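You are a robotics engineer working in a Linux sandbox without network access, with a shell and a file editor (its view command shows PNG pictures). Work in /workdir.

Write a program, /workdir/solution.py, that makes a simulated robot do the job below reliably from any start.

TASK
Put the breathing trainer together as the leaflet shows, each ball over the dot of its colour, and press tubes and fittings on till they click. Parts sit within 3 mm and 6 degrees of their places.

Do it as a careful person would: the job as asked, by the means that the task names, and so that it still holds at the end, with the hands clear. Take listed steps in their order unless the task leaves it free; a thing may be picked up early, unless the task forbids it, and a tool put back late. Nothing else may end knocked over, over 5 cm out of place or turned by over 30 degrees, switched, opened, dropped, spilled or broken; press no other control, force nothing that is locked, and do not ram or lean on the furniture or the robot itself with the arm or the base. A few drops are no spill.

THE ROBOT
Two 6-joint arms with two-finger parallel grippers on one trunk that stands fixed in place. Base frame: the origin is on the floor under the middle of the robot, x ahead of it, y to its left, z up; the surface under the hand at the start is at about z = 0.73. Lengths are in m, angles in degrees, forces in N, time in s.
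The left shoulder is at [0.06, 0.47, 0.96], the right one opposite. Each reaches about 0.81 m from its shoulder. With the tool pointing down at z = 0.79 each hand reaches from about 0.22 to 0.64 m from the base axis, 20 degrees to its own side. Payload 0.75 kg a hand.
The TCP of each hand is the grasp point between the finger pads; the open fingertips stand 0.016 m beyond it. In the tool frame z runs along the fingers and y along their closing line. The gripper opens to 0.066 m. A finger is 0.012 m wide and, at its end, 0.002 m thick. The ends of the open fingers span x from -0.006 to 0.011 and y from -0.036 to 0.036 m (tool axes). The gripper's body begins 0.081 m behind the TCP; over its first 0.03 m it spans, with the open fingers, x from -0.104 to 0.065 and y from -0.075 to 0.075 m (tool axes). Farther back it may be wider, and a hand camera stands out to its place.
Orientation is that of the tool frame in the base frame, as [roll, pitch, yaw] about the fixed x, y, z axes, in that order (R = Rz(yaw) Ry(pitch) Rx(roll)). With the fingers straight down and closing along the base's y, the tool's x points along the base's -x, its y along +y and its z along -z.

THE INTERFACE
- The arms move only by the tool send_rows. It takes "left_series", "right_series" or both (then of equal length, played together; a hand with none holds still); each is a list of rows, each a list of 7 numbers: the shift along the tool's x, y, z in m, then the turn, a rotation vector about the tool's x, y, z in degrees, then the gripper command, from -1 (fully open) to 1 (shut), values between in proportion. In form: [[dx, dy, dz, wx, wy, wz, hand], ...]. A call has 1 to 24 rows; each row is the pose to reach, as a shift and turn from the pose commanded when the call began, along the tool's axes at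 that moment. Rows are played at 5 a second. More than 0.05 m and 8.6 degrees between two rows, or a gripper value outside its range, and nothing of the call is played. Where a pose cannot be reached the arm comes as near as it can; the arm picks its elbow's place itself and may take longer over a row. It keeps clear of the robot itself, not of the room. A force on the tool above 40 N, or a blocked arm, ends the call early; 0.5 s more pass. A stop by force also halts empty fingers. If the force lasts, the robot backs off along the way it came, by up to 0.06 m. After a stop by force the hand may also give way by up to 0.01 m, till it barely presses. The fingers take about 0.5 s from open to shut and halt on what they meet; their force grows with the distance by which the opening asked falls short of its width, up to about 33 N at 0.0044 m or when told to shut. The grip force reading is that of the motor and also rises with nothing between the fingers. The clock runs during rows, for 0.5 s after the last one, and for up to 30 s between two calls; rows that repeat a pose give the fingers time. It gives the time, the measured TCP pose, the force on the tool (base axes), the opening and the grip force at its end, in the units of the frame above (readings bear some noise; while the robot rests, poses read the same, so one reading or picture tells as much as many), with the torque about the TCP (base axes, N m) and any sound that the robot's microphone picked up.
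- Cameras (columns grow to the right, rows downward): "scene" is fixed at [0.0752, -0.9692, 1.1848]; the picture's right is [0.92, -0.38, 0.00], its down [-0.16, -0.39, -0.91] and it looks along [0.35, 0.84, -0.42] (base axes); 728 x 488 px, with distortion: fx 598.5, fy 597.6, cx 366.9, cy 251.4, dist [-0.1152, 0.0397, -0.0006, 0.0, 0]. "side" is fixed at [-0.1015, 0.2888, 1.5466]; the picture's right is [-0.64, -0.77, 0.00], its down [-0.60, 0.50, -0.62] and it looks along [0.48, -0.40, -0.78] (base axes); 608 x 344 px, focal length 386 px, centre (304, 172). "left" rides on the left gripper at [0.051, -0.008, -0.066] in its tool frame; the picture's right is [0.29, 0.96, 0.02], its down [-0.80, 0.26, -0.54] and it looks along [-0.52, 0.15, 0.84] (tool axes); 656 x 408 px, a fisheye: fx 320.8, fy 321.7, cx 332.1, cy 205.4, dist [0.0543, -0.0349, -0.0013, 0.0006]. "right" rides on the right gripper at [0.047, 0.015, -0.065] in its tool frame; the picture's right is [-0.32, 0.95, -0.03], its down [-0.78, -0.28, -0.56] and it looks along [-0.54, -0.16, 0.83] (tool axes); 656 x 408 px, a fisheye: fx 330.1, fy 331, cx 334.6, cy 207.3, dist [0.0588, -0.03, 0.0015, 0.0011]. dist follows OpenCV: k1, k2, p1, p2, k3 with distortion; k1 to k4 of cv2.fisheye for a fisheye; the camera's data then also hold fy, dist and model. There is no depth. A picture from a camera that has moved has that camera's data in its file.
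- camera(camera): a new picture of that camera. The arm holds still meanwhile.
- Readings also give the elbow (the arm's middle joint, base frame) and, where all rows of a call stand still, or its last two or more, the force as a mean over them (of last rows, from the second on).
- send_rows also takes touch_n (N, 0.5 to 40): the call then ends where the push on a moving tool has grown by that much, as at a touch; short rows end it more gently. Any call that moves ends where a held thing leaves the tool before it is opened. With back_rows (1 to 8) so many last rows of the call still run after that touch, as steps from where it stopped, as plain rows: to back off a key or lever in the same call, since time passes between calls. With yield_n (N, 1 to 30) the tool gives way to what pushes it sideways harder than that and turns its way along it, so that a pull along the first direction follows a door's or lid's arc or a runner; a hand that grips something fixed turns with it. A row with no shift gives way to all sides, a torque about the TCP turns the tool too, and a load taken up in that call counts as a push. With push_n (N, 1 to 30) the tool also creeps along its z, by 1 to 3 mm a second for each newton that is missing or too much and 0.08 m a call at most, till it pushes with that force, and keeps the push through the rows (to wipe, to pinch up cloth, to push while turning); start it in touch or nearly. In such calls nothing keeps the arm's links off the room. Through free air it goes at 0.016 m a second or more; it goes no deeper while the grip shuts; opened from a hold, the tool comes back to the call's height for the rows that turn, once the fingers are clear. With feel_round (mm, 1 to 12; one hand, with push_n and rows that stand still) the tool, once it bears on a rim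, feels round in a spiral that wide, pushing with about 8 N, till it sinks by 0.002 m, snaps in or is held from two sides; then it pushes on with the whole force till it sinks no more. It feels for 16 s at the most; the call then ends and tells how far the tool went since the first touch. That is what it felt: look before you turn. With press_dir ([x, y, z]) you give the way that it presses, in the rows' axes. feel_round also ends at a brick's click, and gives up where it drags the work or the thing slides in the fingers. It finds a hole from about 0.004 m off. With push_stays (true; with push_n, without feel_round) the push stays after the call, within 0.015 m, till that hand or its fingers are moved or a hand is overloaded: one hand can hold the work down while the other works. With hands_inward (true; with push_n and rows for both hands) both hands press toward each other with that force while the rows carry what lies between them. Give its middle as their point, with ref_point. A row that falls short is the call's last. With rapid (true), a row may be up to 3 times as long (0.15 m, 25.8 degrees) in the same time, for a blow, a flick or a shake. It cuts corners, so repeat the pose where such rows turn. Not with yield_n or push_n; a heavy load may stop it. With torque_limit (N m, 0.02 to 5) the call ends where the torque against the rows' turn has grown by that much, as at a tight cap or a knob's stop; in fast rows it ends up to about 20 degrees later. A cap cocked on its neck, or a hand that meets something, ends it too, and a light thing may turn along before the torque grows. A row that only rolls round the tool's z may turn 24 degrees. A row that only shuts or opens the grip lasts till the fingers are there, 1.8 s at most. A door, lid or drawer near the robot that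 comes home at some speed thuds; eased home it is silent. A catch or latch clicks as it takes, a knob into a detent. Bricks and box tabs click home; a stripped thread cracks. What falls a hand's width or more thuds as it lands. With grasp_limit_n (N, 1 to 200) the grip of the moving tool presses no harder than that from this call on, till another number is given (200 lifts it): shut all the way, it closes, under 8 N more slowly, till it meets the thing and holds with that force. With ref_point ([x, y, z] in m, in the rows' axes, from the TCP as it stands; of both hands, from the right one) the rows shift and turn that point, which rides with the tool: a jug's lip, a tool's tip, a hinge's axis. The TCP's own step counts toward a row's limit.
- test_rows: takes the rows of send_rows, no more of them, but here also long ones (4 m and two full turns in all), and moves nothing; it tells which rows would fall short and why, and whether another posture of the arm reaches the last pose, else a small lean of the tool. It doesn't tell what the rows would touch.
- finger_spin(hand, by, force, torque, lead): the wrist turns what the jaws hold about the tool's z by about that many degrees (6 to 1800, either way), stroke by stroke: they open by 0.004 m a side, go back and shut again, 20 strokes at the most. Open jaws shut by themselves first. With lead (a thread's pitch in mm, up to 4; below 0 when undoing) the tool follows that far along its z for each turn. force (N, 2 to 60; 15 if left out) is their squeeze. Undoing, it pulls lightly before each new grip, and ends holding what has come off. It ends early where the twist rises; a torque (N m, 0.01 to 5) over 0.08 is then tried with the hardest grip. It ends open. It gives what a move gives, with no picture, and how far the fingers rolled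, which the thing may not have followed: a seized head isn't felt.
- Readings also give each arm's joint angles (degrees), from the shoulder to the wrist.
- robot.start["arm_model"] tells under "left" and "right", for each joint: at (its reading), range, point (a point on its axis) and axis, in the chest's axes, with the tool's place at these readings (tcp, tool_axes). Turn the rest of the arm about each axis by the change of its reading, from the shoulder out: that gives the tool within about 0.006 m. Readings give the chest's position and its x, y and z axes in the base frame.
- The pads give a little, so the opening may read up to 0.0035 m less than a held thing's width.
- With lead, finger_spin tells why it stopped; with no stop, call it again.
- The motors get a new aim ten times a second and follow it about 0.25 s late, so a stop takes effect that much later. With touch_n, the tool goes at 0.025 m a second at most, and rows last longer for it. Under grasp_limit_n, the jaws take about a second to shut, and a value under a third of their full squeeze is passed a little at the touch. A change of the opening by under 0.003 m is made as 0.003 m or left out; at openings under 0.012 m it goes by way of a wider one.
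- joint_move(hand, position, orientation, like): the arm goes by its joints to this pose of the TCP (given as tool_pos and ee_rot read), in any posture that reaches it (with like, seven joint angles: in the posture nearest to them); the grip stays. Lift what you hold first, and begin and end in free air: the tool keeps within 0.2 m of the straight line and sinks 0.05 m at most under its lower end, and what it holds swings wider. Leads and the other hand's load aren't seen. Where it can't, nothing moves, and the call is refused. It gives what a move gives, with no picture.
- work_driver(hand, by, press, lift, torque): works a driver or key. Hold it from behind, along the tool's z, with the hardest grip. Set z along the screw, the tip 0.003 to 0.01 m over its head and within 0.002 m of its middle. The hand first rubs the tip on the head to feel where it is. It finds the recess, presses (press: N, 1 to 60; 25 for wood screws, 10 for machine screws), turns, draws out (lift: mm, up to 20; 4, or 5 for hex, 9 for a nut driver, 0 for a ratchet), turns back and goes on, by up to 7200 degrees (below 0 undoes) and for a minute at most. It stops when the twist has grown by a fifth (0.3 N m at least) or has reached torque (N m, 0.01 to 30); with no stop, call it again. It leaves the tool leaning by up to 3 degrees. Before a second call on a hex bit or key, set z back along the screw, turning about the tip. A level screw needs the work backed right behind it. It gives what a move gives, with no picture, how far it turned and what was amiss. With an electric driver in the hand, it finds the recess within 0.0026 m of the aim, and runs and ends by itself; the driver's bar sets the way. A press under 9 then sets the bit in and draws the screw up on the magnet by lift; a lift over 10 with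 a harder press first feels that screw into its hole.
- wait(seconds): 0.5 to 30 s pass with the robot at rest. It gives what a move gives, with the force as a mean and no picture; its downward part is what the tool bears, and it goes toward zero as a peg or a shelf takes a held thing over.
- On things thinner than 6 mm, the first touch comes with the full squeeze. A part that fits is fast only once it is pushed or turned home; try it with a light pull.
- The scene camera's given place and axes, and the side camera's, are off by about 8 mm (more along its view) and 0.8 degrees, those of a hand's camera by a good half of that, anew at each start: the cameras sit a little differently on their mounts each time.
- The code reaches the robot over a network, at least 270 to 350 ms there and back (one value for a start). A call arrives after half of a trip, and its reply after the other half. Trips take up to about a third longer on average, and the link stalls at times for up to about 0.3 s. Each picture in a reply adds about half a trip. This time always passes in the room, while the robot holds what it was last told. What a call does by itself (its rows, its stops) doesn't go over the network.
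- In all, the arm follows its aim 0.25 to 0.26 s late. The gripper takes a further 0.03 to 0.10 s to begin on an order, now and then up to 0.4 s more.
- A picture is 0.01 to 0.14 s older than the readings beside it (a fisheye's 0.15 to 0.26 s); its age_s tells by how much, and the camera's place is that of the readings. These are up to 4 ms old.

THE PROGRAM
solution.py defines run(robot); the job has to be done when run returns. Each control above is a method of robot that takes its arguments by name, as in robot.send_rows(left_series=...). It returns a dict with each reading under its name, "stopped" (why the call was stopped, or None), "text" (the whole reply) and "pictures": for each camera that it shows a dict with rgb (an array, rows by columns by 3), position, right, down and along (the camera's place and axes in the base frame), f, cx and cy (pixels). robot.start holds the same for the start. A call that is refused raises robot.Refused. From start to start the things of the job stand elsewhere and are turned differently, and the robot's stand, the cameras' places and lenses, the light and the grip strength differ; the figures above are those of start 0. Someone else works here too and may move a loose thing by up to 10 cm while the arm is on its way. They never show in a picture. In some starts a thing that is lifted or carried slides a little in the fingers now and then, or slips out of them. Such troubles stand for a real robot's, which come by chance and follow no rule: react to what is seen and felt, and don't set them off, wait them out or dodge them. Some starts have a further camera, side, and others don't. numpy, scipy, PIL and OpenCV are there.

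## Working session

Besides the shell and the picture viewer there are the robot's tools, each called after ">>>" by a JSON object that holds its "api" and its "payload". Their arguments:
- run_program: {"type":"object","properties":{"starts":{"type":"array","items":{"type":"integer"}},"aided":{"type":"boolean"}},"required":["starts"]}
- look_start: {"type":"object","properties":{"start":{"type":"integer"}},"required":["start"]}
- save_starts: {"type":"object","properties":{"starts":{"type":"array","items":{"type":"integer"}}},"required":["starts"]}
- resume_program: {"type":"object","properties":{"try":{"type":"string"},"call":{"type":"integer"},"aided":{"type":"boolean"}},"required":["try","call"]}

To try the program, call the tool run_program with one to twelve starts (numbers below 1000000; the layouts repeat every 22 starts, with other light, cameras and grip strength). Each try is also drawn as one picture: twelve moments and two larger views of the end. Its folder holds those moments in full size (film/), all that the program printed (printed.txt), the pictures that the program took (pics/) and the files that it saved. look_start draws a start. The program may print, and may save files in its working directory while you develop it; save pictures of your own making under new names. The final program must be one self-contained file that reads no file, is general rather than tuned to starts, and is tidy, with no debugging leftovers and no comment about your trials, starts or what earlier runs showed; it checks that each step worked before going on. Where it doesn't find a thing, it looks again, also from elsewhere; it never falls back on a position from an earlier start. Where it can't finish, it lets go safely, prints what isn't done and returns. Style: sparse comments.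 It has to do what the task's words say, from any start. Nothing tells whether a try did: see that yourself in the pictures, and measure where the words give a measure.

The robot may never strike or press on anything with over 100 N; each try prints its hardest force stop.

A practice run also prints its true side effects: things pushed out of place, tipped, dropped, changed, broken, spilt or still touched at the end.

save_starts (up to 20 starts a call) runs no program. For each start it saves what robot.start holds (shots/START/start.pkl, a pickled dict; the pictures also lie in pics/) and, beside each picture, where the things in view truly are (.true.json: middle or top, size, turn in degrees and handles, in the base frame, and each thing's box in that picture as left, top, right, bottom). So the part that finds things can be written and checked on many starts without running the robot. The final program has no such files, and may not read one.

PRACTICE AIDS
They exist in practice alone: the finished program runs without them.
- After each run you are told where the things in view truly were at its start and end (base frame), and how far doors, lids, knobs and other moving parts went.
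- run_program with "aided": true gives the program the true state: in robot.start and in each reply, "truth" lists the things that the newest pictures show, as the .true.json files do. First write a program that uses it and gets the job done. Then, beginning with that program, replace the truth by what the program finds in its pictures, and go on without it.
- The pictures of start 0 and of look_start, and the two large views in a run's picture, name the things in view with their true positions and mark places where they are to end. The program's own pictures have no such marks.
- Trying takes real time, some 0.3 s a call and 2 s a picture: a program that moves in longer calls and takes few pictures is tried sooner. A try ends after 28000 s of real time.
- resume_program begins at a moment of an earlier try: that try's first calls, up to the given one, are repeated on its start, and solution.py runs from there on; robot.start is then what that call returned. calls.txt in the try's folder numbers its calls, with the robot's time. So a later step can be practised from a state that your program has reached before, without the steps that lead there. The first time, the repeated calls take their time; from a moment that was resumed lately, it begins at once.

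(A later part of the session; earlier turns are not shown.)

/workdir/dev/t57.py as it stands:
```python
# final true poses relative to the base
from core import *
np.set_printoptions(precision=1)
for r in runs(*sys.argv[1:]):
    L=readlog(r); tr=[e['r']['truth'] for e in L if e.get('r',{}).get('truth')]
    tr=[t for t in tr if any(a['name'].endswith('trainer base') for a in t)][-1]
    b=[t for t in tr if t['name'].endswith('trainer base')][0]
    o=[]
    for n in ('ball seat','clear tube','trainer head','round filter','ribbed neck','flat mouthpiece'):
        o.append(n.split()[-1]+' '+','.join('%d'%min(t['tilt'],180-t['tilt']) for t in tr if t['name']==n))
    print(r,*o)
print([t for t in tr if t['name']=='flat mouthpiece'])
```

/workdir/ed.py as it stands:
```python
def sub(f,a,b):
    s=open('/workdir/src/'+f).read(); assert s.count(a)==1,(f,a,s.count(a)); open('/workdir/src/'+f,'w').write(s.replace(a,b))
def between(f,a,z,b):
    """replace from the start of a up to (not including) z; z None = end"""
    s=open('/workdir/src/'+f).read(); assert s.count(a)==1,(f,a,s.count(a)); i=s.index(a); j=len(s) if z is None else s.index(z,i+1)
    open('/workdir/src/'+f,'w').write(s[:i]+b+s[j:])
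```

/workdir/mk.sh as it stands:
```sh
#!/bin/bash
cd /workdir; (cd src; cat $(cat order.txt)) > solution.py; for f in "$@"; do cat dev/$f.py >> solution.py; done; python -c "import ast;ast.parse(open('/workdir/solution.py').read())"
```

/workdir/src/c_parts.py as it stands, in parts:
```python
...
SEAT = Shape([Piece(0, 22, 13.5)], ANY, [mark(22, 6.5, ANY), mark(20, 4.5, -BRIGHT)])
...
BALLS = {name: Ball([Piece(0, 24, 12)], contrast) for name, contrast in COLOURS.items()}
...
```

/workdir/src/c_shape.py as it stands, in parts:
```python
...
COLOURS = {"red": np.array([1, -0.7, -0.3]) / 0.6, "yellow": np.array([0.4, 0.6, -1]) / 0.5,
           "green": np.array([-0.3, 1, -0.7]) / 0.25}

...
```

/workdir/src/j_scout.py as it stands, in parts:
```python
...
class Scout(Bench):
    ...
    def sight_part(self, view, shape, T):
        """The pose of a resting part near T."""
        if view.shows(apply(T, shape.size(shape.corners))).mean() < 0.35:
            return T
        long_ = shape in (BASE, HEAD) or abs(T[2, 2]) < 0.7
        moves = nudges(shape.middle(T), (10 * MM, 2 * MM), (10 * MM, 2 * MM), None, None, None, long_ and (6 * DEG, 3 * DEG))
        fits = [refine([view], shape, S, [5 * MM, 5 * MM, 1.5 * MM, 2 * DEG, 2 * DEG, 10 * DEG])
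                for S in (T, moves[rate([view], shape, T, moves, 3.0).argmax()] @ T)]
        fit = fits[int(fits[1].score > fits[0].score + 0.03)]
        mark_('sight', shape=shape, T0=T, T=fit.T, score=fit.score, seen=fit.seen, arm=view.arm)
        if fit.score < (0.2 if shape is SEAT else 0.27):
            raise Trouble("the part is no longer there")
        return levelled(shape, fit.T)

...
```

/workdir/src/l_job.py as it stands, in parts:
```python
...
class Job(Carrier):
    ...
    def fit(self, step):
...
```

```bash
cd /workdir && cat > e_.py <<'E'
from ed import *
sub('c_shape.py','np.array([-0.3, 1, -0.7]) / 0.25}','np.array([-0.3, 1, -0.7]) / 0.15}')
sub('j_scout.py','if fit.score < (0.2 if shape is SEAT else 0.27):','if fit.score < (0.2 if shape in (SEAT, *BALLS.values()) else 0.27):')
E
python e_.py; cat dev/t12.py; cd dev; (timeout 560 python t12.py 028 > ../tmp/t12a.txt 2>&1 &) ; timeout 560 python t12.py 026 030 | tail -30; cat ../tmp/t12a.txt
```

```text
from core import *
from multiprocessing import Pool
cv2.setNumThreads(1)
def one(run):
    s=survey_of(run)
    if not s: return run
    views,table,B,X,L=s; t0=time.time()
    vs=[v.without([t for t in X if t[0] is LEAFLET]+[STAND,(BASE,B)]) for v in views]; F=[]
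    for side in ('right','left'): F=find_parts([v for v in vs if v.arm.side==side],STOCK[side],table,AREAS[side],[(BASE,B)]+[(OTHER_KIT,shift(T[:3,3])) for s_,T in X if s_ is BOARDS[1]],F)
    out=run[-3:]+' n%d'%len(F)
    for nm,sh in KINDS.items():
        tr=truths(L,nm); out+=' |'
        for T in [T for s,T in F if s is sh]:
            near=best_views([v for v in vs if (v.arm.side=='right')==(sh in STOCK['right'])],sh,T); f=refine(near,sh,T)
            out+=' %d'%(100*(tube_score(near,T) if sh is TUBE else f.score))
            if not tr: continue
            t=min(tr,key=lambda t:norm(sh.middle(T)-t['centre'])); e=norm(sh.middle(T)-t['centre'])*1e3
            tilt=angle_between(T[:3,2],EZ)/DEG; dt=abs(tilt-t['tilt']) if sh is not TUBE else abs(abs(tilt-90)-abs(t['tilt']-90))
            out+=('E%d'%e if e>11 else '')+('T%d/%d'%(tilt,t['tilt']) if (dt>5 or 10<t['tilt']<40) and not isinstance(sh,Ball) else '')
            if sh is HEAD: out+=' %s %.1f/%.1f'%(np.cos(t['yaw']*DEG-np.arctan2(T[1,0],T[0,0]))>0,legibility(near,T),legibility(near,T@turn(2,np.pi)))
    return out+' t%.0f'%(time.time()-t0)
for r in Pool(2).map(one,[r for r in surveys() if len(sys.argv)<2 or any(a in r for a in sys.argv[1:])]): print(r)
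256 n13 | 69 61 59 | 59 55 54 | 78 | 79 | 78 | 67 True 2.8/0.4 | 56 | 69 | 78 t41
259 n13 | 72 71 60 | 79 70 56 | 76 | 76 | 83 | 72 True 2.7/0.3 | 54 | 67 | 62 t38
261 n13 | 67 68 64 | 72 55 53 | 78 | 79 | 80 | 65 True 2.5/0.3 | 56 | 73 | 70 t45
262 n13 | 69 57 55 | 67 59 53 | 72 | 77 | 72 | 61 True 2.8/0.4 | 60 | 70 | 70 t41
264 n13 | 73T10/0 72 58 | 71 60 56 | 73 | 82 | 65 | 69 True 2.8/0.4 | 58 | 73 | 79 t42
267 n13 | 68 62 60 | 62 53 50 | 68 | 69 | 65 | 80 True 2.7/0.4 | 55 | 85 | 71 t44
269 n13 | 63T14/16 62T15/15 57 | 61 54 45 | 64 | 66 | 69 | 66 True 2.5/0.4 | 54 | 62 | 75 t39
270 n13 | 67 66 65 | 75 73 54 | 76 | 82 | 81 | 86 True 2.7/0.3 | 56 | 68 | 79 t40
272 n13 | 67 63 60 | 61 59 49 | 71 | 75 | 72 | 71 True 2.8/0.4 | 55 | 69 | 78 t34
279 n13 | 71 62 60 | 64 54 48 | 78 | 76 | 83 | 71 True 2.8/0.4 | 55 | 83 | 79 t26
301 n13 | 70 61 60 | 63 60 53 | 76 | 79 | 84 | 72 True 2.7/0.3 | 58 | 82 | 77 t30
303 n13 | 67 62 58 | 68 66 57 | 71 | 69 | 83 | 71 True 2.6/0.3 | 53 | 72 | 63 t31
309 n13 | 59 58 56 | 61 58 55 | 70 | 75 | 61 | 61 True 2.6/0.3 | 56 | 77 | 76 t17
271 n13 | 64 62 54 | 72 59 49 | 75 | 74 | 79 | 78 True 2.8/0.4 | 57 | 76 | 78 t50
273 n13 | 70T15/17 67 60 | 59 60 56 | 73 | 74 | 82 | 66T6/0 True 2.6/0.2 | 55 | 68 | 71 t41
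274 n13 | 61 62 61 | 61 57 53 | 72 | 78 | 83 | 68 True 2.6/0.3 | 53 | 62 | 74 t47
275 n13 | 68 65 63 | 75 73 52 | 65 | 72 | 71 | 69 True 2.7/0.4 | 56 | 63 | 78 t42
276 n13 | 64 60 59 | 58 47 45 | 71 | 70 | 61 | 69 True 2.7/0.3 | 53 | 71 | 79 t42
277 n13 | 67 62 59 | 57 49 43 | 70 | 73 | 82 | 77 True 2.6/0.4 | 50T13/15 | 63 | 78 t42
278 n13 | 71 60 56 | 61 58 56 | 74 | 80 | 77 | 66 True 2.6/0.4 | 55 | 67 | 72 t34
280 n13 | 67T20/22 67 59 | 63 53 49 | 67 | 69 | 53 | 63 True 2.7/0.4 | 45 | 62 | 61 t42
284 n13 | 71T5/0 61 58 | 73 64 57 | 72 | 73 | 72 | 64 True 2.6/0.3 | 55 | 65 | 65 t29
294 n13 | 73 60 60 | 64 57 50 | 74 | 76 | 74 | 67 True 2.8/0.4 | 59 | 66 | 80 t26
```

```bash
cd /workdir && cp -r src src_old11 && ./mk.sh log && python dev/lint.py | tail -3
```

```text
unused globals {'LABEL', '_', '_time', 'DOT'}
unused attrs {'__getattr__', 'truth'}
unknown attrs {'entry', 'cost', 'CORNERS', '_replace', 'name', 'home', 'snug', 'STEPS', 'shape', 'grip', 'thing'}
```

>>> {"api": "run_program", "payload": {"starts": [310,311,312,313,314,315,316,317,318,319], "aided": true}}

```text
start 310: the program ran to its end; ended at 1063 s after 634 calls; force stops 0; side effects: none; picture: runs/031_start310/film.png
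truly, at the start (base frame, m): breathing trainer base middle [0.463, -0.065, 0.791], turned 14.0 degrees; ball seat middle [0.305, 0.293, 0.748], turned -139.0 degrees; red ball middle [0.465, 0.187, 0.751], turned 176.0 degrees; ball seat middle [0.376, 0.194, 0.75], turned 168.0 degrees; yellow ball middle [0.271, 0.11, 0.746], turned 69.0 degrees; ball seat middle [0.378, 0.034, 0.745], turned -44.0 degrees; green ball middle [0.381, 0.296, 0.746], turned -55.0 degrees; clear tube middle [0.536, 0.252, 0.756], turned -155.0 degrees; clear tube middle [0.544, 0.174, 0.756], turned 126.0 degrees; clear tube middle [0.541, 0.015, 0.75], turned 89.0 degrees; trainer head middle [0.481, -0.345, 0.751], turned 53.0 degrees; round filter middle [0.262, -0.316, 0.752], turned 135.0 degrees; ribbed neck middle [0.397, -0.251, 0.751], turned 144.0 degrees; flat mouthpiece middle [0.293, -0.243, 0.749], turned -156.0 degrees; white tube board middle [0.422, 0.182, 0.741], turned -91.0 degrees; grey fittings board middle [0.407, -0.282, 0.74], turned -81.0 degrees
truly, at the end (base frame, m): breathing trainer base middle [0.347, -0.071, 0.791], turned 32.0 degrees; ball seat middle [0.389, -0.021, 0.762], turned -51.0 degrees; red ball middle [0.315, -0.069, 0.782], turned -153.0 degrees; ball seat middle [0.352, -0.045, 0.762], turned 169.0 degrees; yellow ball middle [0.352, -0.045, 0.782], turned -170.0 degrees; ball seat middle [0.315, -0.069, 0.762], turned 78.0 degrees; green ball middle [0.389, -0.021, 0.782], turned -167.0 degrees; clear tube middle [0.315, -0.068, 0.8], turned 52.0 degrees; clear tube middle [0.39, -0.021, 0.8], turned 73.0 degrees; clear tube middle [0.352, -0.045, 0.8], turned -154.0 degrees; trainer head middle [0.336, -0.055, 0.852], turned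 32.0 degrees; round filter middle [0.312, -0.125, 0.778], turned 122.0 degrees; ribbed neck middle [0.312, -0.125, 0.819], turned -138.0 degrees; flat mouthpiece middle [0.313, -0.125, 0.864], turned -150.0 degrees; felt filter middle [0.475, -0.61, 0.75], turned -72.0 degrees; jet cone middle [0.532, -0.592, 0.758], turned -72.0 degrees
The trainer is put together.

start 311: the program ran to its end; ended at 1110 s after 669 calls; force stops 0; side effects: none; picture: runs/031_start311/film.png
truly, at the start (base frame, m): breathing trainer base middle [0.418, -0.069, 0.785], turned 171.0 degrees; ball seat middle [0.42, 0.168, 0.746], turned -87.0 degrees; red ball middle [0.409, 0.236, 0.741], turned -117.0 degrees; ball seat middle [0.484, 0.188, 0.746], turned -76.0 degrees; yellow ball middle [0.36, 0.063, 0.747], turned 55.0 degrees; ball seat middle [0.463, 0.023, 0.74], turned -38.0 degrees; green ball middle [0.33, 0.136, 0.741], turned -149.0 degrees; clear tube middle [0.449, 0.132, 0.751], turned 24.0 degrees; clear tube middle [0.553, 0.138, 0.782], turned -30.0 degrees; clear tube middle [0.644, 0.211, 0.746], turned -19.0 degrees; trainer head middle [0.531, -0.302, 0.747], turned 106.0 degrees; round filter middle [0.392, -0.38, 0.753], turned 166.0 degrees; ribbed neck middle [0.432, -0.462, 0.743], turned -161.0 degrees; flat mouthpiece middle [0.375, -0.247, 0.738], turned 113.0 degrees; white tube board middle [0.469, 0.132, 0.736], turned -86.0 degrees; grey fittings board middle [0.501, -0.358, 0.736], turned -96.0 degrees
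truly, at the end (base frame, m): breathing trainer base middle [0.405, -0.079, 0.785], turned 58.0 degrees; ball seat middle [0.422, -0.018, 0.757], turned -180.0 degrees; red ball middle [0.377, -0.09, 0.776], turned -172.0 degrees; ball seat middle [0.399, -0.054, 0.757], turned -123.0 degrees; yellow ball middle [0.399, -0.054, 0.776], turned 0.0 degrees; ball seat middle [0.377, -0.09, 0.757], turned -148.0 degrees; green ball middle [0.422, -0.018, 0.776], turned -114.0 degrees; clear tube middle [0.376, -0.09, 0.793], turned 86.0 degrees; clear tube middle [0.399, -0.053, 0.793], turned -46.0 degrees; clear tube middle [0.422, -0.017, 0.793], turned 117.0 degrees; trainer head middle [0.389, -0.069, 0.844], turned 58.0 degrees; round filter middle [0.398, -0.141, 0.772], turned -166.0 degrees; ribbed neck middle [0.398, -0.141, 0.812], turned -36.0 degrees; flat mouthpiece middle [0.398, -0.14, 0.856], turned 58.0 degrees; felt filter middle [0.583, -0.582, 0.746], turned -73.0 degrees; grey fittings board middle [0.501, -0.358, 0.736], turned -96.0 degrees
The trainer is put together.

start 312: the program ran to its end; ended at 1111 s after 651 calls; force stops 0; side effects: none; picture: runs/031_start312/film.png
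truly, at the start (base frame, m): breathing trainer base middle [0.431, -0.066, 0.793], turned 54.0 degrees; ball seat middle [0.483, 0.19, 0.752], turned -20.0 degrees; red ball middle [0.337, 0.112, 0.753], turned -126.0 degrees; ball seat middle [0.373, 0.309, 0.746], turned -69.0 degrees; yellow ball middle [0.411, 0.236, 0.753], turned 169.0 degrees; ball seat middle [0.432, 0.107, 0.752], turned -37.0 degrees; green ball middle [0.344, 0.202, 0.753], turned -4.0 degrees; clear tube middle [0.557, 0.279, 0.758], turned 172.0 degrees; clear tube middle [0.599, 0.185, 0.755], turned -40.0 degrees; clear tube middle [0.62, 0.109, 0.752], turned 12.0 degrees; trainer head middle [0.454, -0.412, 0.752], turned 28.0 degrees; round filter middle [0.446, -0.243, 0.76], turned -7.0 degrees; ribbed neck middle [0.356, -0.275, 0.752], turned 56.0 degrees; flat mouthpiece middle [0.312, -0.312, 0.748], turned -120.0 degrees; grey fittings board middle [0.467, -0.305, 0.742], turned -107.0 degrees; white tube board middle [0.438, 0.189, 0.742], turned -85.0 degrees
truly, at the end (base frame, m): breathing trainer base middle [0.39, -0.022, 0.793], turned 42.0 degrees; ball seat middle [0.358, -0.025, 0.764], turned -83.0 degrees; red ball middle [0.358, -0.025, 0.785], turned 178.0 degrees; ball seat middle [0.391, 0.005, 0.764], turned -56.0 degrees; yellow ball middle [0.391, 0.005, 0.785], turned 2.0 degrees; ball seat middle [0.425, 0.036, 0.764], turned -10.0 degrees; green ball middle [0.425, 0.036, 0.785], turned 153.0 degrees; clear tube middle [0.358, -0.024, 0.802], turned 46.0 degrees; clear tube middle [0.392, 0.006, 0.802], turned -22.0 degrees; clear tube middle [0.425, 0.036, 0.802], turned 173.0 degrees; trainer head middle [0.377, -0.007, 0.855], turned 43.0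 degrees; round filter middle [0.365, -0.082, 0.78], turned -57.0 degrees; ribbed neck middle [0.365, -0.082, 0.822], turned -36.0 degrees; flat mouthpiece middle [0.365, -0.081, 0.867], turned -138.0 degrees; felt filter middle [0.591, -0.539, 0.752], turned -62.0 degrees; muslin cloth middle [0.574, 0.428, 0.758], its own corners [[0.595, 0.436, 0.736], [0.561, 0.317, 0.736], [0.645, 0.378, 0.736], [0.574, 0.553, 0.736]], 25% lying open
The trainer is put together.

start 313: the program ran to its end; ended at 1079 s after 676 calls; force stops 0; side effects: none; picture: runs/031_start313/film.png
truly, at the start (base frame, m): breathing trainer base middle [0.422, -0.078, 0.796], turned 24.0 degrees; ball seat middle [0.387, 0.256, 0.753], turned -143.0 degrees; red ball middle [0.364, 0.112, 0.756], turned -117.0 degrees; ball seat middle [0.439, 0.191, 0.755], turned 29.0 degrees; yellow ball middle [0.356, 0.15, 0.758], turned 156.0 degrees; ball seat middle [0.401, 0.034, 0.752], turned 71.0 degrees; green ball middle [0.3, 0.255, 0.75], turned -61.0 degrees; clear tube middle [0.549, 0.287, 0.756], turned -120.0 degrees; clear tube middle [0.436, 0.13, 0.761], turned 63.0 degrees; clear tube middle [0.603, 0.14, 0.759], turned -69.0 degrees; trainer head middle [0.278, -0.35, 0.756], turned 94.0 degrees; round filter middle [0.37, -0.384, 0.763], turned -44.0 degrees; ribbed neck middle [0.405, -0.324, 0.756], turned -16.0 degrees; flat mouthpiece middle [0.439, -0.331, 0.753], turned -12.0 degrees; grey fittings board middle [0.376, -0.309, 0.745], turned -80.0 degrees; breathing trainer leaflet middle [0.672, -0.172, 0.871], turned -96.0 degrees
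truly, at the end (base frame, m): breathing trainer base middle [0.32, -0.071, 0.796], turned 60.0 degrees; ball seat middle [0.313, -0.045, 0.767], turned 82.0 degrees; red ball middle [0.291, -0.084, 0.787], turned -20.0 degrees; ball seat middle [0.335, -0.006, 0.767], turned -77.0 degrees; yellow ball middle [0.313, -0.045, 0.788], turned 127.0 degrees; ball seat middle [0.291, -0.084, 0.767], turned 89.0 degrees; green ball middle [0.335, -0.006, 0.787], turned 26.0 degrees; clear tube middle [0.291, -0.083, 0.805], turned -56.0 degrees; clear tube middle [0.313, -0.044, 0.805], turned 103.0 degrees; clear tube middle [0.336, -0.006, 0.805], turned -129.0 degrees; trainer head middle [0.304, -0.061, 0.858], turned 60.0 degrees; round filter middle [0.315, -0.135, 0.783], turned -180.0 degrees; ribbed neck middle [0.315, -0.135, 0.824], turned 10.0 degrees; flat mouthpiece middle [0.315, -0.135, 0.87], turned -120.0 degrees; filter cap middle [0.496, -0.605, 0.758], turned -105.0 degrees; felt filter middle [0.513, -0.543, 0.755], turned -105.0 degrees
The trainer is put together.

start 314: the program ran to its end; ended at 958 s after 590 calls; force stops 0; side effects: none; picture: runs/031_start314/film.png
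truly, at the start (base frame, m): breathing trainer base middle [0.484, -0.077, 0.777], turned -51.0 degrees; ball seat middle [0.385, 0.223, 0.738], turned 129.0 degrees; red ball middle [0.444, 0.138, 0.739], turned -78.0 degrees; ball seat middle [0.326, 0.249, 0.732], turned 78.0 degrees; yellow ball middle [0.351, 0.104, 0.739], turned 16.0 degrees; ball seat middle [0.458, 0.071, 0.738], turned 132.0 degrees; green ball middle [0.336, 0.174, 0.739], turned -107.0 degrees; clear tube middle [0.473, 0.265, 0.738], turned 93.0 degrees; clear tube middle [0.502, 0.162, 0.743], turned -147.0 degrees; clear tube middle [0.645, 0.197, 0.738], turned -164.0 degrees; trainer head middle [0.354, -0.4, 0.738], turned 82.0 degrees; round filter middle [0.28, -0.282, 0.745], turned -141.0 degrees; ribbed neck middle [0.463, -0.247, 0.738], turned -114.0 degrees; flat mouthpiece middle [0.303, -0.379, 0.736], turned 154.0 degrees; white tube board middle [0.458, 0.137, 0.728], turned -93.0 degrees; grey fittings board middle [0.389, -0.312, 0.728], turned -110.0 degrees
truly, at the end (base frame, m): breathing trainer base middle [0.373, -0.053, 0.777], turned 30.0 degrees; ball seat middle [0.343, -0.049, 0.749], turned 144.0 degrees; red ball middle [0.343, -0.049, 0.769], turned -125.0 degrees; ball seat middle [0.38, -0.027, 0.749], turned -103.0 degrees; yellow ball middle [0.38, -0.027, 0.769], turned -80.0 degrees; ball seat middle [0.418, -0.006, 0.749], turned 162.0 degrees; green ball middle [0.418, -0.006, 0.769], turned 30.0 degrees; clear tube middle [0.417, -0.006, 0.786], turned 105.0 degrees; clear tube middle [0.342, -0.048, 0.786], turned 67.0 degrees; clear tube middle [0.38, -0.027, 0.786], turned 60.0 degrees; trainer head middle [0.364, -0.036, 0.837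], turned 30.0 degrees; round filter middle [0.337, -0.103, 0.764], turned -143.0 degrees; ribbed neck middle [0.337, -0.103, 0.804], turned -68.0 degrees; flat mouthpiece middle [0.337, -0.103, 0.848], turned -151.0 degrees; filter cap middle [0.477, -0.585, 0.741], turned -99.0 degrees; felt filter middle [0.488, -0.52, 0.737], turned -99.0 degrees
The trainer is put together.

start 315: the program ran to its end; ended at 1223 s after 724 calls; force stops 0; side effects: none; picture: runs/031_start315/film.png
truly, at the start (base frame, m): breathing trainer base middle [0.384, -0.198, 0.79], turned 115.0 degrees; ball seat middle [0.474, 0.108, 0.748], turned -124.0 degrees; red ball middle [0.307, 0.152, 0.749], turned -163.0 degrees; ball seat middle [0.543, 0.074, 0.748], turned -174.0 degrees; yellow ball middle [0.437, -0.004, 0.749], turned 124.0 degrees; ball seat middle [0.402, -0.044, 0.748], turned -48.0 degrees; green ball middle [0.304, 0.081, 0.749], turned 85.0 degrees; clear tube middle [0.589, -0.023, 0.748], turned 131.0 degrees; clear tube middle [0.451, 0.046, 0.754], turned -73.0 degrees; clear tube middle [0.489, -0.046, 0.787], turned -123.0 degrees; trainer head middle [0.41, -0.511, 0.749], turned -151.0 degrees; round filter middle [0.256, -0.4, 0.756], turned 138.0 degrees; ribbed neck middle [0.239, -0.327, 0.748], turned 0.0 degrees; flat mouthpiece middle [0.276, -0.344, 0.746], turned -34.0 degrees; white tube board middle [0.415, 0.038, 0.738], turned -102.0 degrees; grey fittings board middle [0.365, -0.418, 0.737], turned -90.0 degrees
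truly, at the end (base frame, m): breathing trainer base middle [0.338, -0.153, 0.79], turned 21.0 degrees; ball seat middle [0.349, -0.127, 0.76], turned 143.0 degrees; red ball middle [0.307, -0.143, 0.781], turned 91.0 degrees; ball seat middle [0.393, -0.11, 0.76], turned 118.0 degrees; yellow ball middle [0.349, -0.127, 0.781], turned -18.0 degrees; ball seat middle [0.307, -0.143, 0.76], turned 153.0 degrees; green ball middle [0.393, -0.11, 0.781], turned -88.0 degrees; clear tube middle [0.393, -0.11, 0.799], turned 90.0 degrees; clear tube middle [0.35, -0.127, 0.799], turned -60.0 degrees; clear tube middle [0.307, -0.143, 0.799], turned -116.0 degrees; trainer head middle [0.331, -0.134, 0.854], turned 21.0 degrees; round filter middle [0.292, -0.201, 0.776], turned 98.0 degrees; ribbed neck middle [0.292, -0.201, 0.819], turned -96.0 degrees; flat mouthpiece middle [0.292, -0.201, 0.866], turned -159.0 degrees; grey fittings board middle [0.365, -0.418, 0.737], turned -90.0 degrees; felt filter middle [0.51, -0.706, 0.747], turned -70.0 degrees
The trainer is put together.

start 316: the program ran to its end; ended at 1050 s after 643 calls; force stops 0; side effects: none; picture: runs/031_start316/film.png
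truly, at the start (base frame, m): breathing trainer base middle [0.375, -0.128, 0.785], turned 131.0 degrees; ball seat middle [0.257, 0.166, 0.739], turned -123.0 degrees; red ball middle [0.423, 0.181, 0.746], turned 79.0 degrees; ball seat middle [0.351, 0.196, 0.745], turned -47.0 degrees; yellow ball middle [0.304, 0.007, 0.74], turned -149.0 degrees; ball seat middle [0.396, 0.037, 0.745], turned 88.0 degrees; green ball middle [0.407, 0.228, 0.74], turned 151.0 degrees; clear tube middle [0.521, 0.236, 0.746], turned 74.0 degrees; clear tube middle [0.431, 0.111, 0.751], turned 158.0 degrees; clear tube middle [0.476, 0.044, 0.782], turned 26.0 degrees; trainer head middle [0.406, -0.353, 0.746], turned 83.0 degrees; round filter middle [0.315, -0.268, 0.753], turned -124.0 degrees; ribbed neck middle [0.33, -0.355, 0.746], turned -111.0 degrees; flat mouthpiece middle [0.251, -0.404, 0.746], turned 84.0 degrees; white tube board middle [0.399, 0.117, 0.736], turned -97.0 degrees; grey fittings board middle [0.34, -0.35, 0.735], turned -97.0 degrees
truly, at the end (base frame, m): breathing trainer base middle [0.322, -0.082, 0.785], turned 29.0 degrees; ball seat middle [0.33, -0.056, 0.757], turned 27.0 degrees; red ball middle [0.291, -0.077, 0.776], turned -94.0 degrees; ball seat middle [0.368, -0.036, 0.757], turned -91.0 degrees; yellow ball middle [0.33, -0.056, 0.776], turned 38.0 degrees; ball seat middle [0.291, -0.077, 0.757], turned -50.0 degrees; green ball middle [0.368, -0.036, 0.776], turned 56.0 degrees; clear tube middle [0.368, -0.036, 0.794], turned -125.0 degrees; clear tube middle [0.33, -0.056, 0.794], turned 82.0 degrees; clear tube middle [0.292, -0.077, 0.794], turned -6.0 degrees; trainer head middle [0.313, -0.066, 0.845], turned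 29.0 degrees; round filter middle [0.285, -0.133, 0.772], turned 100.0 degrees; ribbed neck middle [0.285, -0.133, 0.812], turned -40.0 degrees; flat mouthpiece middle [0.285, -0.132, 0.857], turned -150.0 degrees; filter cap middle [0.482, -0.622, 0.748], turned -111.0 degrees; felt filter middle [0.504, -0.563, 0.745], turned -111.0 degrees
The trainer is put together.

start 317: the program ran to its end; ended at 914 s after 566 calls; force stops 0; side effects: none; picture: runs/031_start317/film.png
truly, at the start (base frame, m): breathing trainer base middle [0.401, -0.032, 0.793], turned 35.0 degrees; ball seat middle [0.391, 0.252, 0.751], turned 44.0 degrees; red ball middle [0.303, 0.302, 0.746], turned -158.0 degrees; ball seat middle [0.361, 0.288, 0.749], turned -140.0 degrees; yellow ball middle [0.414, 0.181, 0.752], turned -113.0 degrees; ball seat middle [0.384, 0.151, 0.751], turned -117.0 degrees; green ball middle [0.432, 0.153, 0.752], turned -162.0 degrees; clear tube middle [0.472, 0.246, 0.757], turned -37.0 degrees; clear tube middle [0.553, 0.253, 0.757], turned -18.0 degrees; clear tube middle [0.536, 0.131, 0.757], turned 66.0 degrees; trainer head middle [0.409, -0.302, 0.752], turned 76.0 degrees; round filter middle [0.315, -0.182, 0.759], turned 68.0 degrees; ribbed neck middle [0.27, -0.302, 0.752], turned -12.0 degrees; flat mouthpiece middle [0.262, -0.225, 0.749], turned -163.0 degrees; grey fittings board middle [0.386, -0.273, 0.741], turned -98.0 degrees; white tube board middle [0.421, 0.176, 0.741], turned -93.0 degrees
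truly, at the end (base frame, m): breathing trainer base middle [0.401, -0.032, 0.793], turned 35.0 degrees; ball seat middle [0.406, -0.005, 0.763], turned 64.0 degrees; red ball middle [0.368, -0.031, 0.784], turned 65.0 degrees; ball seat middle [0.368, -0.031, 0.763], turned 43.0 degrees; yellow ball middle [0.406, -0.005, 0.784], turned -123.0 degrees; ball seat middle [0.442, 0.022, 0.763], turned -23.0 degrees; green ball middle [0.442, 0.022, 0.784], turned 85.0 degrees; clear tube middle [0.406, -0.004, 0.802], turned 55.0 degrees; clear tube middle [0.368, -0.03, 0.802], turned 78.0 degrees; clear tube middle [0.443, 0.022, 0.802], turned 99.0 degrees; trainer head middle [0.389, -0.016, 0.855], turned 35.0 degrees; round filter middle [0.368, -0.088, 0.779], turned 116.0 degrees; ribbed neck middle [0.368, -0.088, 0.821], turned 123.0 degrees; flat mouthpiece middle [0.368, -0.088, 0.867], turned -145.0 degrees; filter cap middle [0.473, -0.571, 0.753], turned -104.0 degrees; felt filter middle [0.488, -0.509, 0.751], turned -104.0 degrees
The trainer is put together.

start 318: the program ran to its end; ended at 1149 s after 682 calls; force stops 0; side effects: none; picture: runs/031_start318/film.png
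truly, at the start (base frame, m): breathing trainer base middle [0.505, -0.009, 0.791], turned -176.0 degrees; ball seat middle [0.52, 0.256, 0.75], turned -94.0 degrees; red ball middle [0.4, 0.154, 0.751], turned 138.0 degrees; ball seat middle [0.343, 0.272, 0.75], turned -17.0 degrees; yellow ball middle [0.478, 0.217, 0.751], turned 108.0 degrees; ball seat middle [0.466, 0.109, 0.75], turned 119.0 degrees; green ball middle [0.426, 0.203, 0.751], turned -141.0 degrees; clear tube middle [0.566, 0.284, 0.756], turned -162.0 degrees; clear tube middle [0.411, 0.293, 0.756], turned -165.0 degrees; clear tube middle [0.575, 0.147, 0.756], turned 173.0 degrees; trainer head middle [0.472, -0.312, 0.751], turned -32.0 degrees; round filter middle [0.311, -0.3, 0.758], turned -166.0 degrees; ribbed neck middle [0.427, -0.354, 0.75], turned -126.0 degrees; flat mouthpiece middle [0.325, -0.391, 0.748], turned 29.0 degrees; white tube board middle [0.455, 0.202, 0.74], turned -89.0 degrees; grey fittings board middle [0.419, -0.3, 0.739], turned -80.0 degrees
truly, at the end (base frame, m): breathing trainer base middle [0.364, -0.038, 0.791], turned 68.0 degrees; ball seat middle [0.353, -0.012, 0.761], turned 85.0 degrees; red ball middle [0.336, -0.054, 0.782], turned 64.0 degrees; ball seat middle [0.336, -0.054, 0.761], turned 80.0 degrees; yellow ball middle [0.353, -0.012, 0.782], turned 172.0 degrees; ball seat middle [0.37, 0.03, 0.761], turned -99.0 degrees; green ball middle [0.37, 0.03, 0.782], turned 32.0 degrees; clear tube middle [0.37, 0.03, 0.8], turned 109.0 degrees; clear tube middle [0.336, -0.054, 0.8], turned 64.0 degrees; clear tube middle [0.353, -0.012, 0.8], turned 42.0 degrees; trainer head middle [0.346, -0.03, 0.853], turned 67.0 degrees;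 round filter middle [0.367, -0.103, 0.777], turned 171.0 degrees; ribbed neck middle [0.367, -0.103, 0.819], turned -61.0 degrees; flat mouthpiece middle [0.367, -0.103, 0.865], turned 68.0 degrees; filter cap middle [0.583, -0.509, 0.752], turned -96.0 degrees; knurled air nozzle middle [0.576, -0.574, 0.753], turned -96.0 degrees
The trainer is put together.

start 319: the program ran to its end; ended at 1102 s after 675 calls; force stops 0; side effects: none; picture: runs/031_start319/film.png
truly, at the start (base frame, m): breathing trainer base middle [0.503, -0.129, 0.791], turned 104.0 degrees; ball seat middle [0.428, 0.201, 0.745], turned 16.0 degrees; red ball middle [0.507, 0.137, 0.751], turned -12.0 degrees; ball seat middle [0.412, 0.065, 0.75], turned 146.0 degrees; yellow ball middle [0.35, -0.01, 0.751], turned -131.0 degrees; ball seat middle [0.442, 0.005, 0.75], turned -34.0 degrees; green ball middle [0.303, 0.14, 0.746], turned -156.0 degrees; clear tube middle [0.632, 0.096, 0.75], turned 133.0 degrees; clear tube middle [0.474, 0.082, 0.756], turned 129.0 degrees; clear tube middle [0.645, 0.036, 0.75], turned 162.0 degrees; trainer head middle [0.531, -0.418, 0.751], turned -79.0 degrees; round filter middle [0.435, -0.281, 0.752], turned 88.0 degrees; ribbed neck middle [0.431, -0.426, 0.751], turned 89.0 degrees; flat mouthpiece middle [0.524, -0.281, 0.749], turned 70.0 degrees; white tube board middle [0.452, 0.083, 0.741], turned -86.0 degrees; grey fittings board middle [0.498, -0.386, 0.74], turned -69.0 degrees
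truly, at the end (base frame, m): breathing trainer base middle [0.415, -0.102, 0.791], turned 30.0 degrees; ball seat middle [0.422, -0.077, 0.762], turned 76.0 degrees; red ball middle [0.383, -0.098, 0.782], turned -170.0 degrees; ball seat middle [0.46, -0.054, 0.762], turned -141.0 degrees; yellow ball middle [0.422, -0.077, 0.782], turned -97.0 degrees; ball seat middle [0.383, -0.098, 0.762], turned 71.0 degrees; green ball middle [0.46, -0.054, 0.782], turned -51.0 degrees; clear tube middle [0.422, -0.076, 0.799], turned 101.0 degrees; clear tube middle [0.384, -0.098, 0.799], turned 123.0 degrees; clear tube middle [0.46, -0.054, 0.799], turned 89.0 degrees; trainer head middle [0.406, -0.086, 0.851], turned 30.0 degrees; round filter middle [0.378, -0.154, 0.777], turned 132.0 degrees; ribbed neck middle [0.378, -0.154, 0.818], turned -150.0 degrees; flat mouthpiece middle [0.379, -0.154, 0.863], turned -150.0 degrees; grey fittings board middle [0.498, -0.386, 0.74], turned -69.0 degrees; knurled air nozzle middle [0.591, -0.619, 0.755], turned -121.0 degrees
The trainer is put together.
```

```bash
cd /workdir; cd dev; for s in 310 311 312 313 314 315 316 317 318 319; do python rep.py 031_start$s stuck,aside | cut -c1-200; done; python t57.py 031
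```

```text
141 attempt seat for the red ball 1 the part is no longer there ['fetch', 'pick', 'sight_part']
117 STOPPED stopped in row 2 (right hand): the force on the tool changed by as much as was asked; the 
241 attempt seat for the green ball 1 the part is no longer there ['fetch', 'pick', 'sight_part']
875 aside 1.7
115 STOPPED stopped in row 2 (right hand): the force on the tool changed by as much as was asked; the 
185 attempt seat for the yellow ball 1 the part is no longer there ['fetch', 'pick', 'sight_part']
408 aside 1.2
118 STOPPED stopped in row 3 (right hand): the force on the tool changed by as much as was asked; the 
287 attempt tube for the red ball 1 the part is no longer there ['fetch', 'pick', 'sight_part']
476 STOPPED stopped in row 9 (left hand): the held thing left the tool; the commanded pose is now the 
477 attempt tube for the green ball 1 the part slipped out of the fingers ['insert', 'approach', 'travel', 'swing', 'sweep', 'play', 'check_grip']
118 STOPPED stopped in row 3 (right hand): the force on the tool changed by as much as was asked; the 
403 stuck 0 TUBE [-0.5  0.8 10.8] lean 58
457 STOPPED stopped in row 2 (right hand): the force on the tool changed by as much as was asked; the 
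459 attempt tube for the green ball 1 something is in the way of the fingers ['fetch', 'pick']
527 aside 1.5
878 aside 1.3
887 STOPPED stopped in row 3 (right hand): the force on the tool changed by as much as was asked; the 
118 STOPPED stopped in row 3 (right hand): the force on the tool changed by as much as was asked; the 
193 attempt seat for the yellow ball 1 the part is no longer there ['fetch', 'pick', 'sight_part']
744 aside 1.7
101 STOPPED stopped in row 3 (right hand): the force on the tool changed by as much as was asked; the 
117 STOPPED stopped in row 3 (right hand): the force on the tool changed by as much as was asked; the 
279 attempt tube for the red ball 1 the part is no longer there ['fetch', 'pick', 'sight_part']
336 STOPPED stopped in row 6 (left hand): the held thing left the tool; the commanded pose is now the 
337 attempt tube for the red ball 2 the part slipped out of the fingers ['fetch', 'pick', 'rise', 'glide', 'play', 'check_grip']
369 aside 1.8
378 STOPPED stopped in row 3 (left hand): the force on the tool changed by as much as was asked; the c
460 STOPPED stopped in row 3 (left hand): the force on the tool changed by as much as was asked; the c
468 aside 0.8
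031_start310 seat 0,0,0 tube 0,0,0 head 0 filter 0 neck 0 mouthpiece 1
031_start311 seat 0,0,0 tube 0,0,0 head 0 filter 0 neck 0 mouthpiece 1
031_start312 seat 0,0,0 tube 0,0,0 head 0 filter 0 neck 0 mouthpiece 1
031_start313 seat 0,0,0 tube 0,0,0 head 0 filter 0 neck 0 mouthpiece 0
031_start314 seat 0,0,0 tube 0,0,0 head 0 filter 0 neck 0 mouthpiece 1
031_start315 seat 0,0,0 tube 0,0,0 head 0 filter 0 neck 0 mouthpiece 0
031_start316 seat 0,0,0 tube 0,0,0 head 0 filter 0 neck 0 mouthpiece 3
031_start317 seat 0,0,0 tube 0,0,0 head 0 filter 0 neck 0 mouthpiece 0
031_start318 seat 0,0,0 tube 0,0,0 head 0 filter 0 neck 0 mouthpiece 0
031_start319 seat 0,0,0 tube 0,0,0 head 0 filter 0 neck 0 mouthpiece 0
[{'name': 'flat mouthpiece', 'centre': [0.379, -0.154, 0.863], 'size': [0.028, 0.02, 0.044], 'yaw': -150.0, 'tilt': 0, 'foot_top_z': [0.841, 0.885]}]
```

```bash
cd /workdir/dev; python rep.py 031_start315 marks,truth 380 560 | cut -c1-200 | grep -v " base \| force "
```

```text
381 held r TUBE 0.49 0.48 [ 0.1  0.6 -0.1] [-0.4 -0.  -0.6] 
383 joint r TUBE [-0.7 -0.2 -0.1] [ 0.   0.1 -0. ] 115/242
384   TRUTH send_rows tube(352,-125,830) t177 y-61
387 held r TUBE 0.54 0.5 [-0.1 -1.1  1.2] [0.6 0.8 1.1] 
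393 joint r TUBE [-0.7  0.2 -1. ] [ 0.2 -0.1  0. ] 132/249 67/173
394   TRUTH send_rows tube(353,-125,827) t178 y-61
395 peck 0 TUBE [ 0.4 -0.5 26.8] lean 58
396   TRUTH send_rows tube(354,-126,822) t179 y-61
397   TRUTH send_rows seat(354,-123,761) t6 y151
399   TRUTH send_rows tube(355,-123,821) t179 y-61
400   TRUTH send_rows seat(351,-126,760) t0 y141 seat(395,-110,760) t0 y118 tube(352,-125,816) t178 y-61 tube(307,-143,799) t0 y-117
401   TRUTH send_rows tube(352,-124,811) t178 y-61
403 stuck 0 TUBE [-0.5  0.8 10.8] lean 58
407 held r TUBE 0.57 0.51 [-0.1 -0.2 -2.3] [ 0.3 -2.1  0.5] 
418 joint r TUBE [-0.9  0.  -0.8] [-0.1 -0.2  0.1] 151/265 49/176 61/204
419   TRUTH send_rows tube(348,-126,827) t178 y-60
421   TRUTH send_rows tube(349,-127,822) t178 y-60
422 peck 1 TUBE [ 0.2  0.5 23.2] lean 60
426   TRUTH send_rows tube(349,-127,819) t179 y-61
427   TRUTH send_rows tube(350,-128,813) t179 y-60
428   TRUTH send_rows base(338,-153,790) t0 y21 tube(350,-128,806) t179 y-61
429   TRUTH send_rows tube(350,-128,801) t179 y-60
431 sunk 1 TUBE [1.2 0.2 1.2] lean 60
437 let 0 TUBE [-0.5 -1.2  0. ] lean 60
440 attempt tube for the green ball 0 None 
441 choose 6.1
449 sight r TUBE 0.57 252.0 [-0.4 -0.4  1.6] [-0.8  0.9 -0.3] TUBE(585,-21,748) t90 y-138
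454 sight r TUBE 0.56 287.0 [ 0.1 -0.2 -0.4] [-0.1  0.1 -0. ] TUBE(586,-22,747) t90 y-138
458 down [-2.9  0.6  9.1] lean 33
459 attempt tube for the green ball 1 something is in the way of the fingers ['fetch', 'pick']
504 stock green(300,81,746) t0 y0; red(302,153,746) t0 y0; yellow(435,-4,745) t0 y0; TUBE(587,-22,746) t89 y40; NECK(237,-328,746) t89 y-89; HEAD(411,-511,747) t0 y-150; MOUTHPIECE(275,-345,744) t96 y
505 choose 6.0
511 sight r TUBE 0.47 252.0 [-1.6  0.1  1.6] [-0.5  0.6  0.1] TUBE(585,-22,747) t89 y-138
516 sight r TUBE 0.53 338.0 [ 0.4 -0.3 -0.3] [ 0.1 -0.1  0.1] TUBE(586,-22,747) t89 y-138
520 down [-1.7  5.   3.8] lean 42
522 shut 33.2
523   TRUTH send_rows tube(590,-23,787) t90 y130
526 held r TUBE 0.46 0.46 [-1.   0.8 -1.7] [-0.5 -1.1 -0.5] 
527 aside 1.5
528   TRUTH send_rows tube(600,-12,1031) t70 y77
529   TRUTH joint_move tube(601,-10,1036) t70 y76
530   TRUTH send_rows tube(437,-230,869) t99 y-95
532   TRUTH send_rows tube(409,-239,785) t90 y-120
536 held r TUBE 0.56 0.56 [ 0.5 -0.6  0.7] [0.6 1.  0.6] 
537   TRUTH send_rows tube(411,-239,760) t90 y-120
538   TRUTH send_rows tube(410,-239,748) t90 y-120
541 choose 1.3
546 sight r TUBE 0.59 272.0 [-0.   3.3 -0.8] [-0.1 -0.1  0.2] TUBE(410,-237,748) t89 y-29
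551 sight r TUBE 0.61 336.0 [ 0.3 -0.2  0.3] [ 0.1  0.1 -0.2] TUBE(410,-237,748) t89 y-29
554 down [ 1.  -0.2 -0.3] lean 19
555   TRUTH send_rows tube(412,-236,748) t90 y-120
556 shut 32.7
557   TRUTH send_rows tube(411,-236,789) t90 y-120
560 held r TUBE 0.61 0.61 [0.2 0.3 0.5] [-0.1  0.  -0.2] 
```

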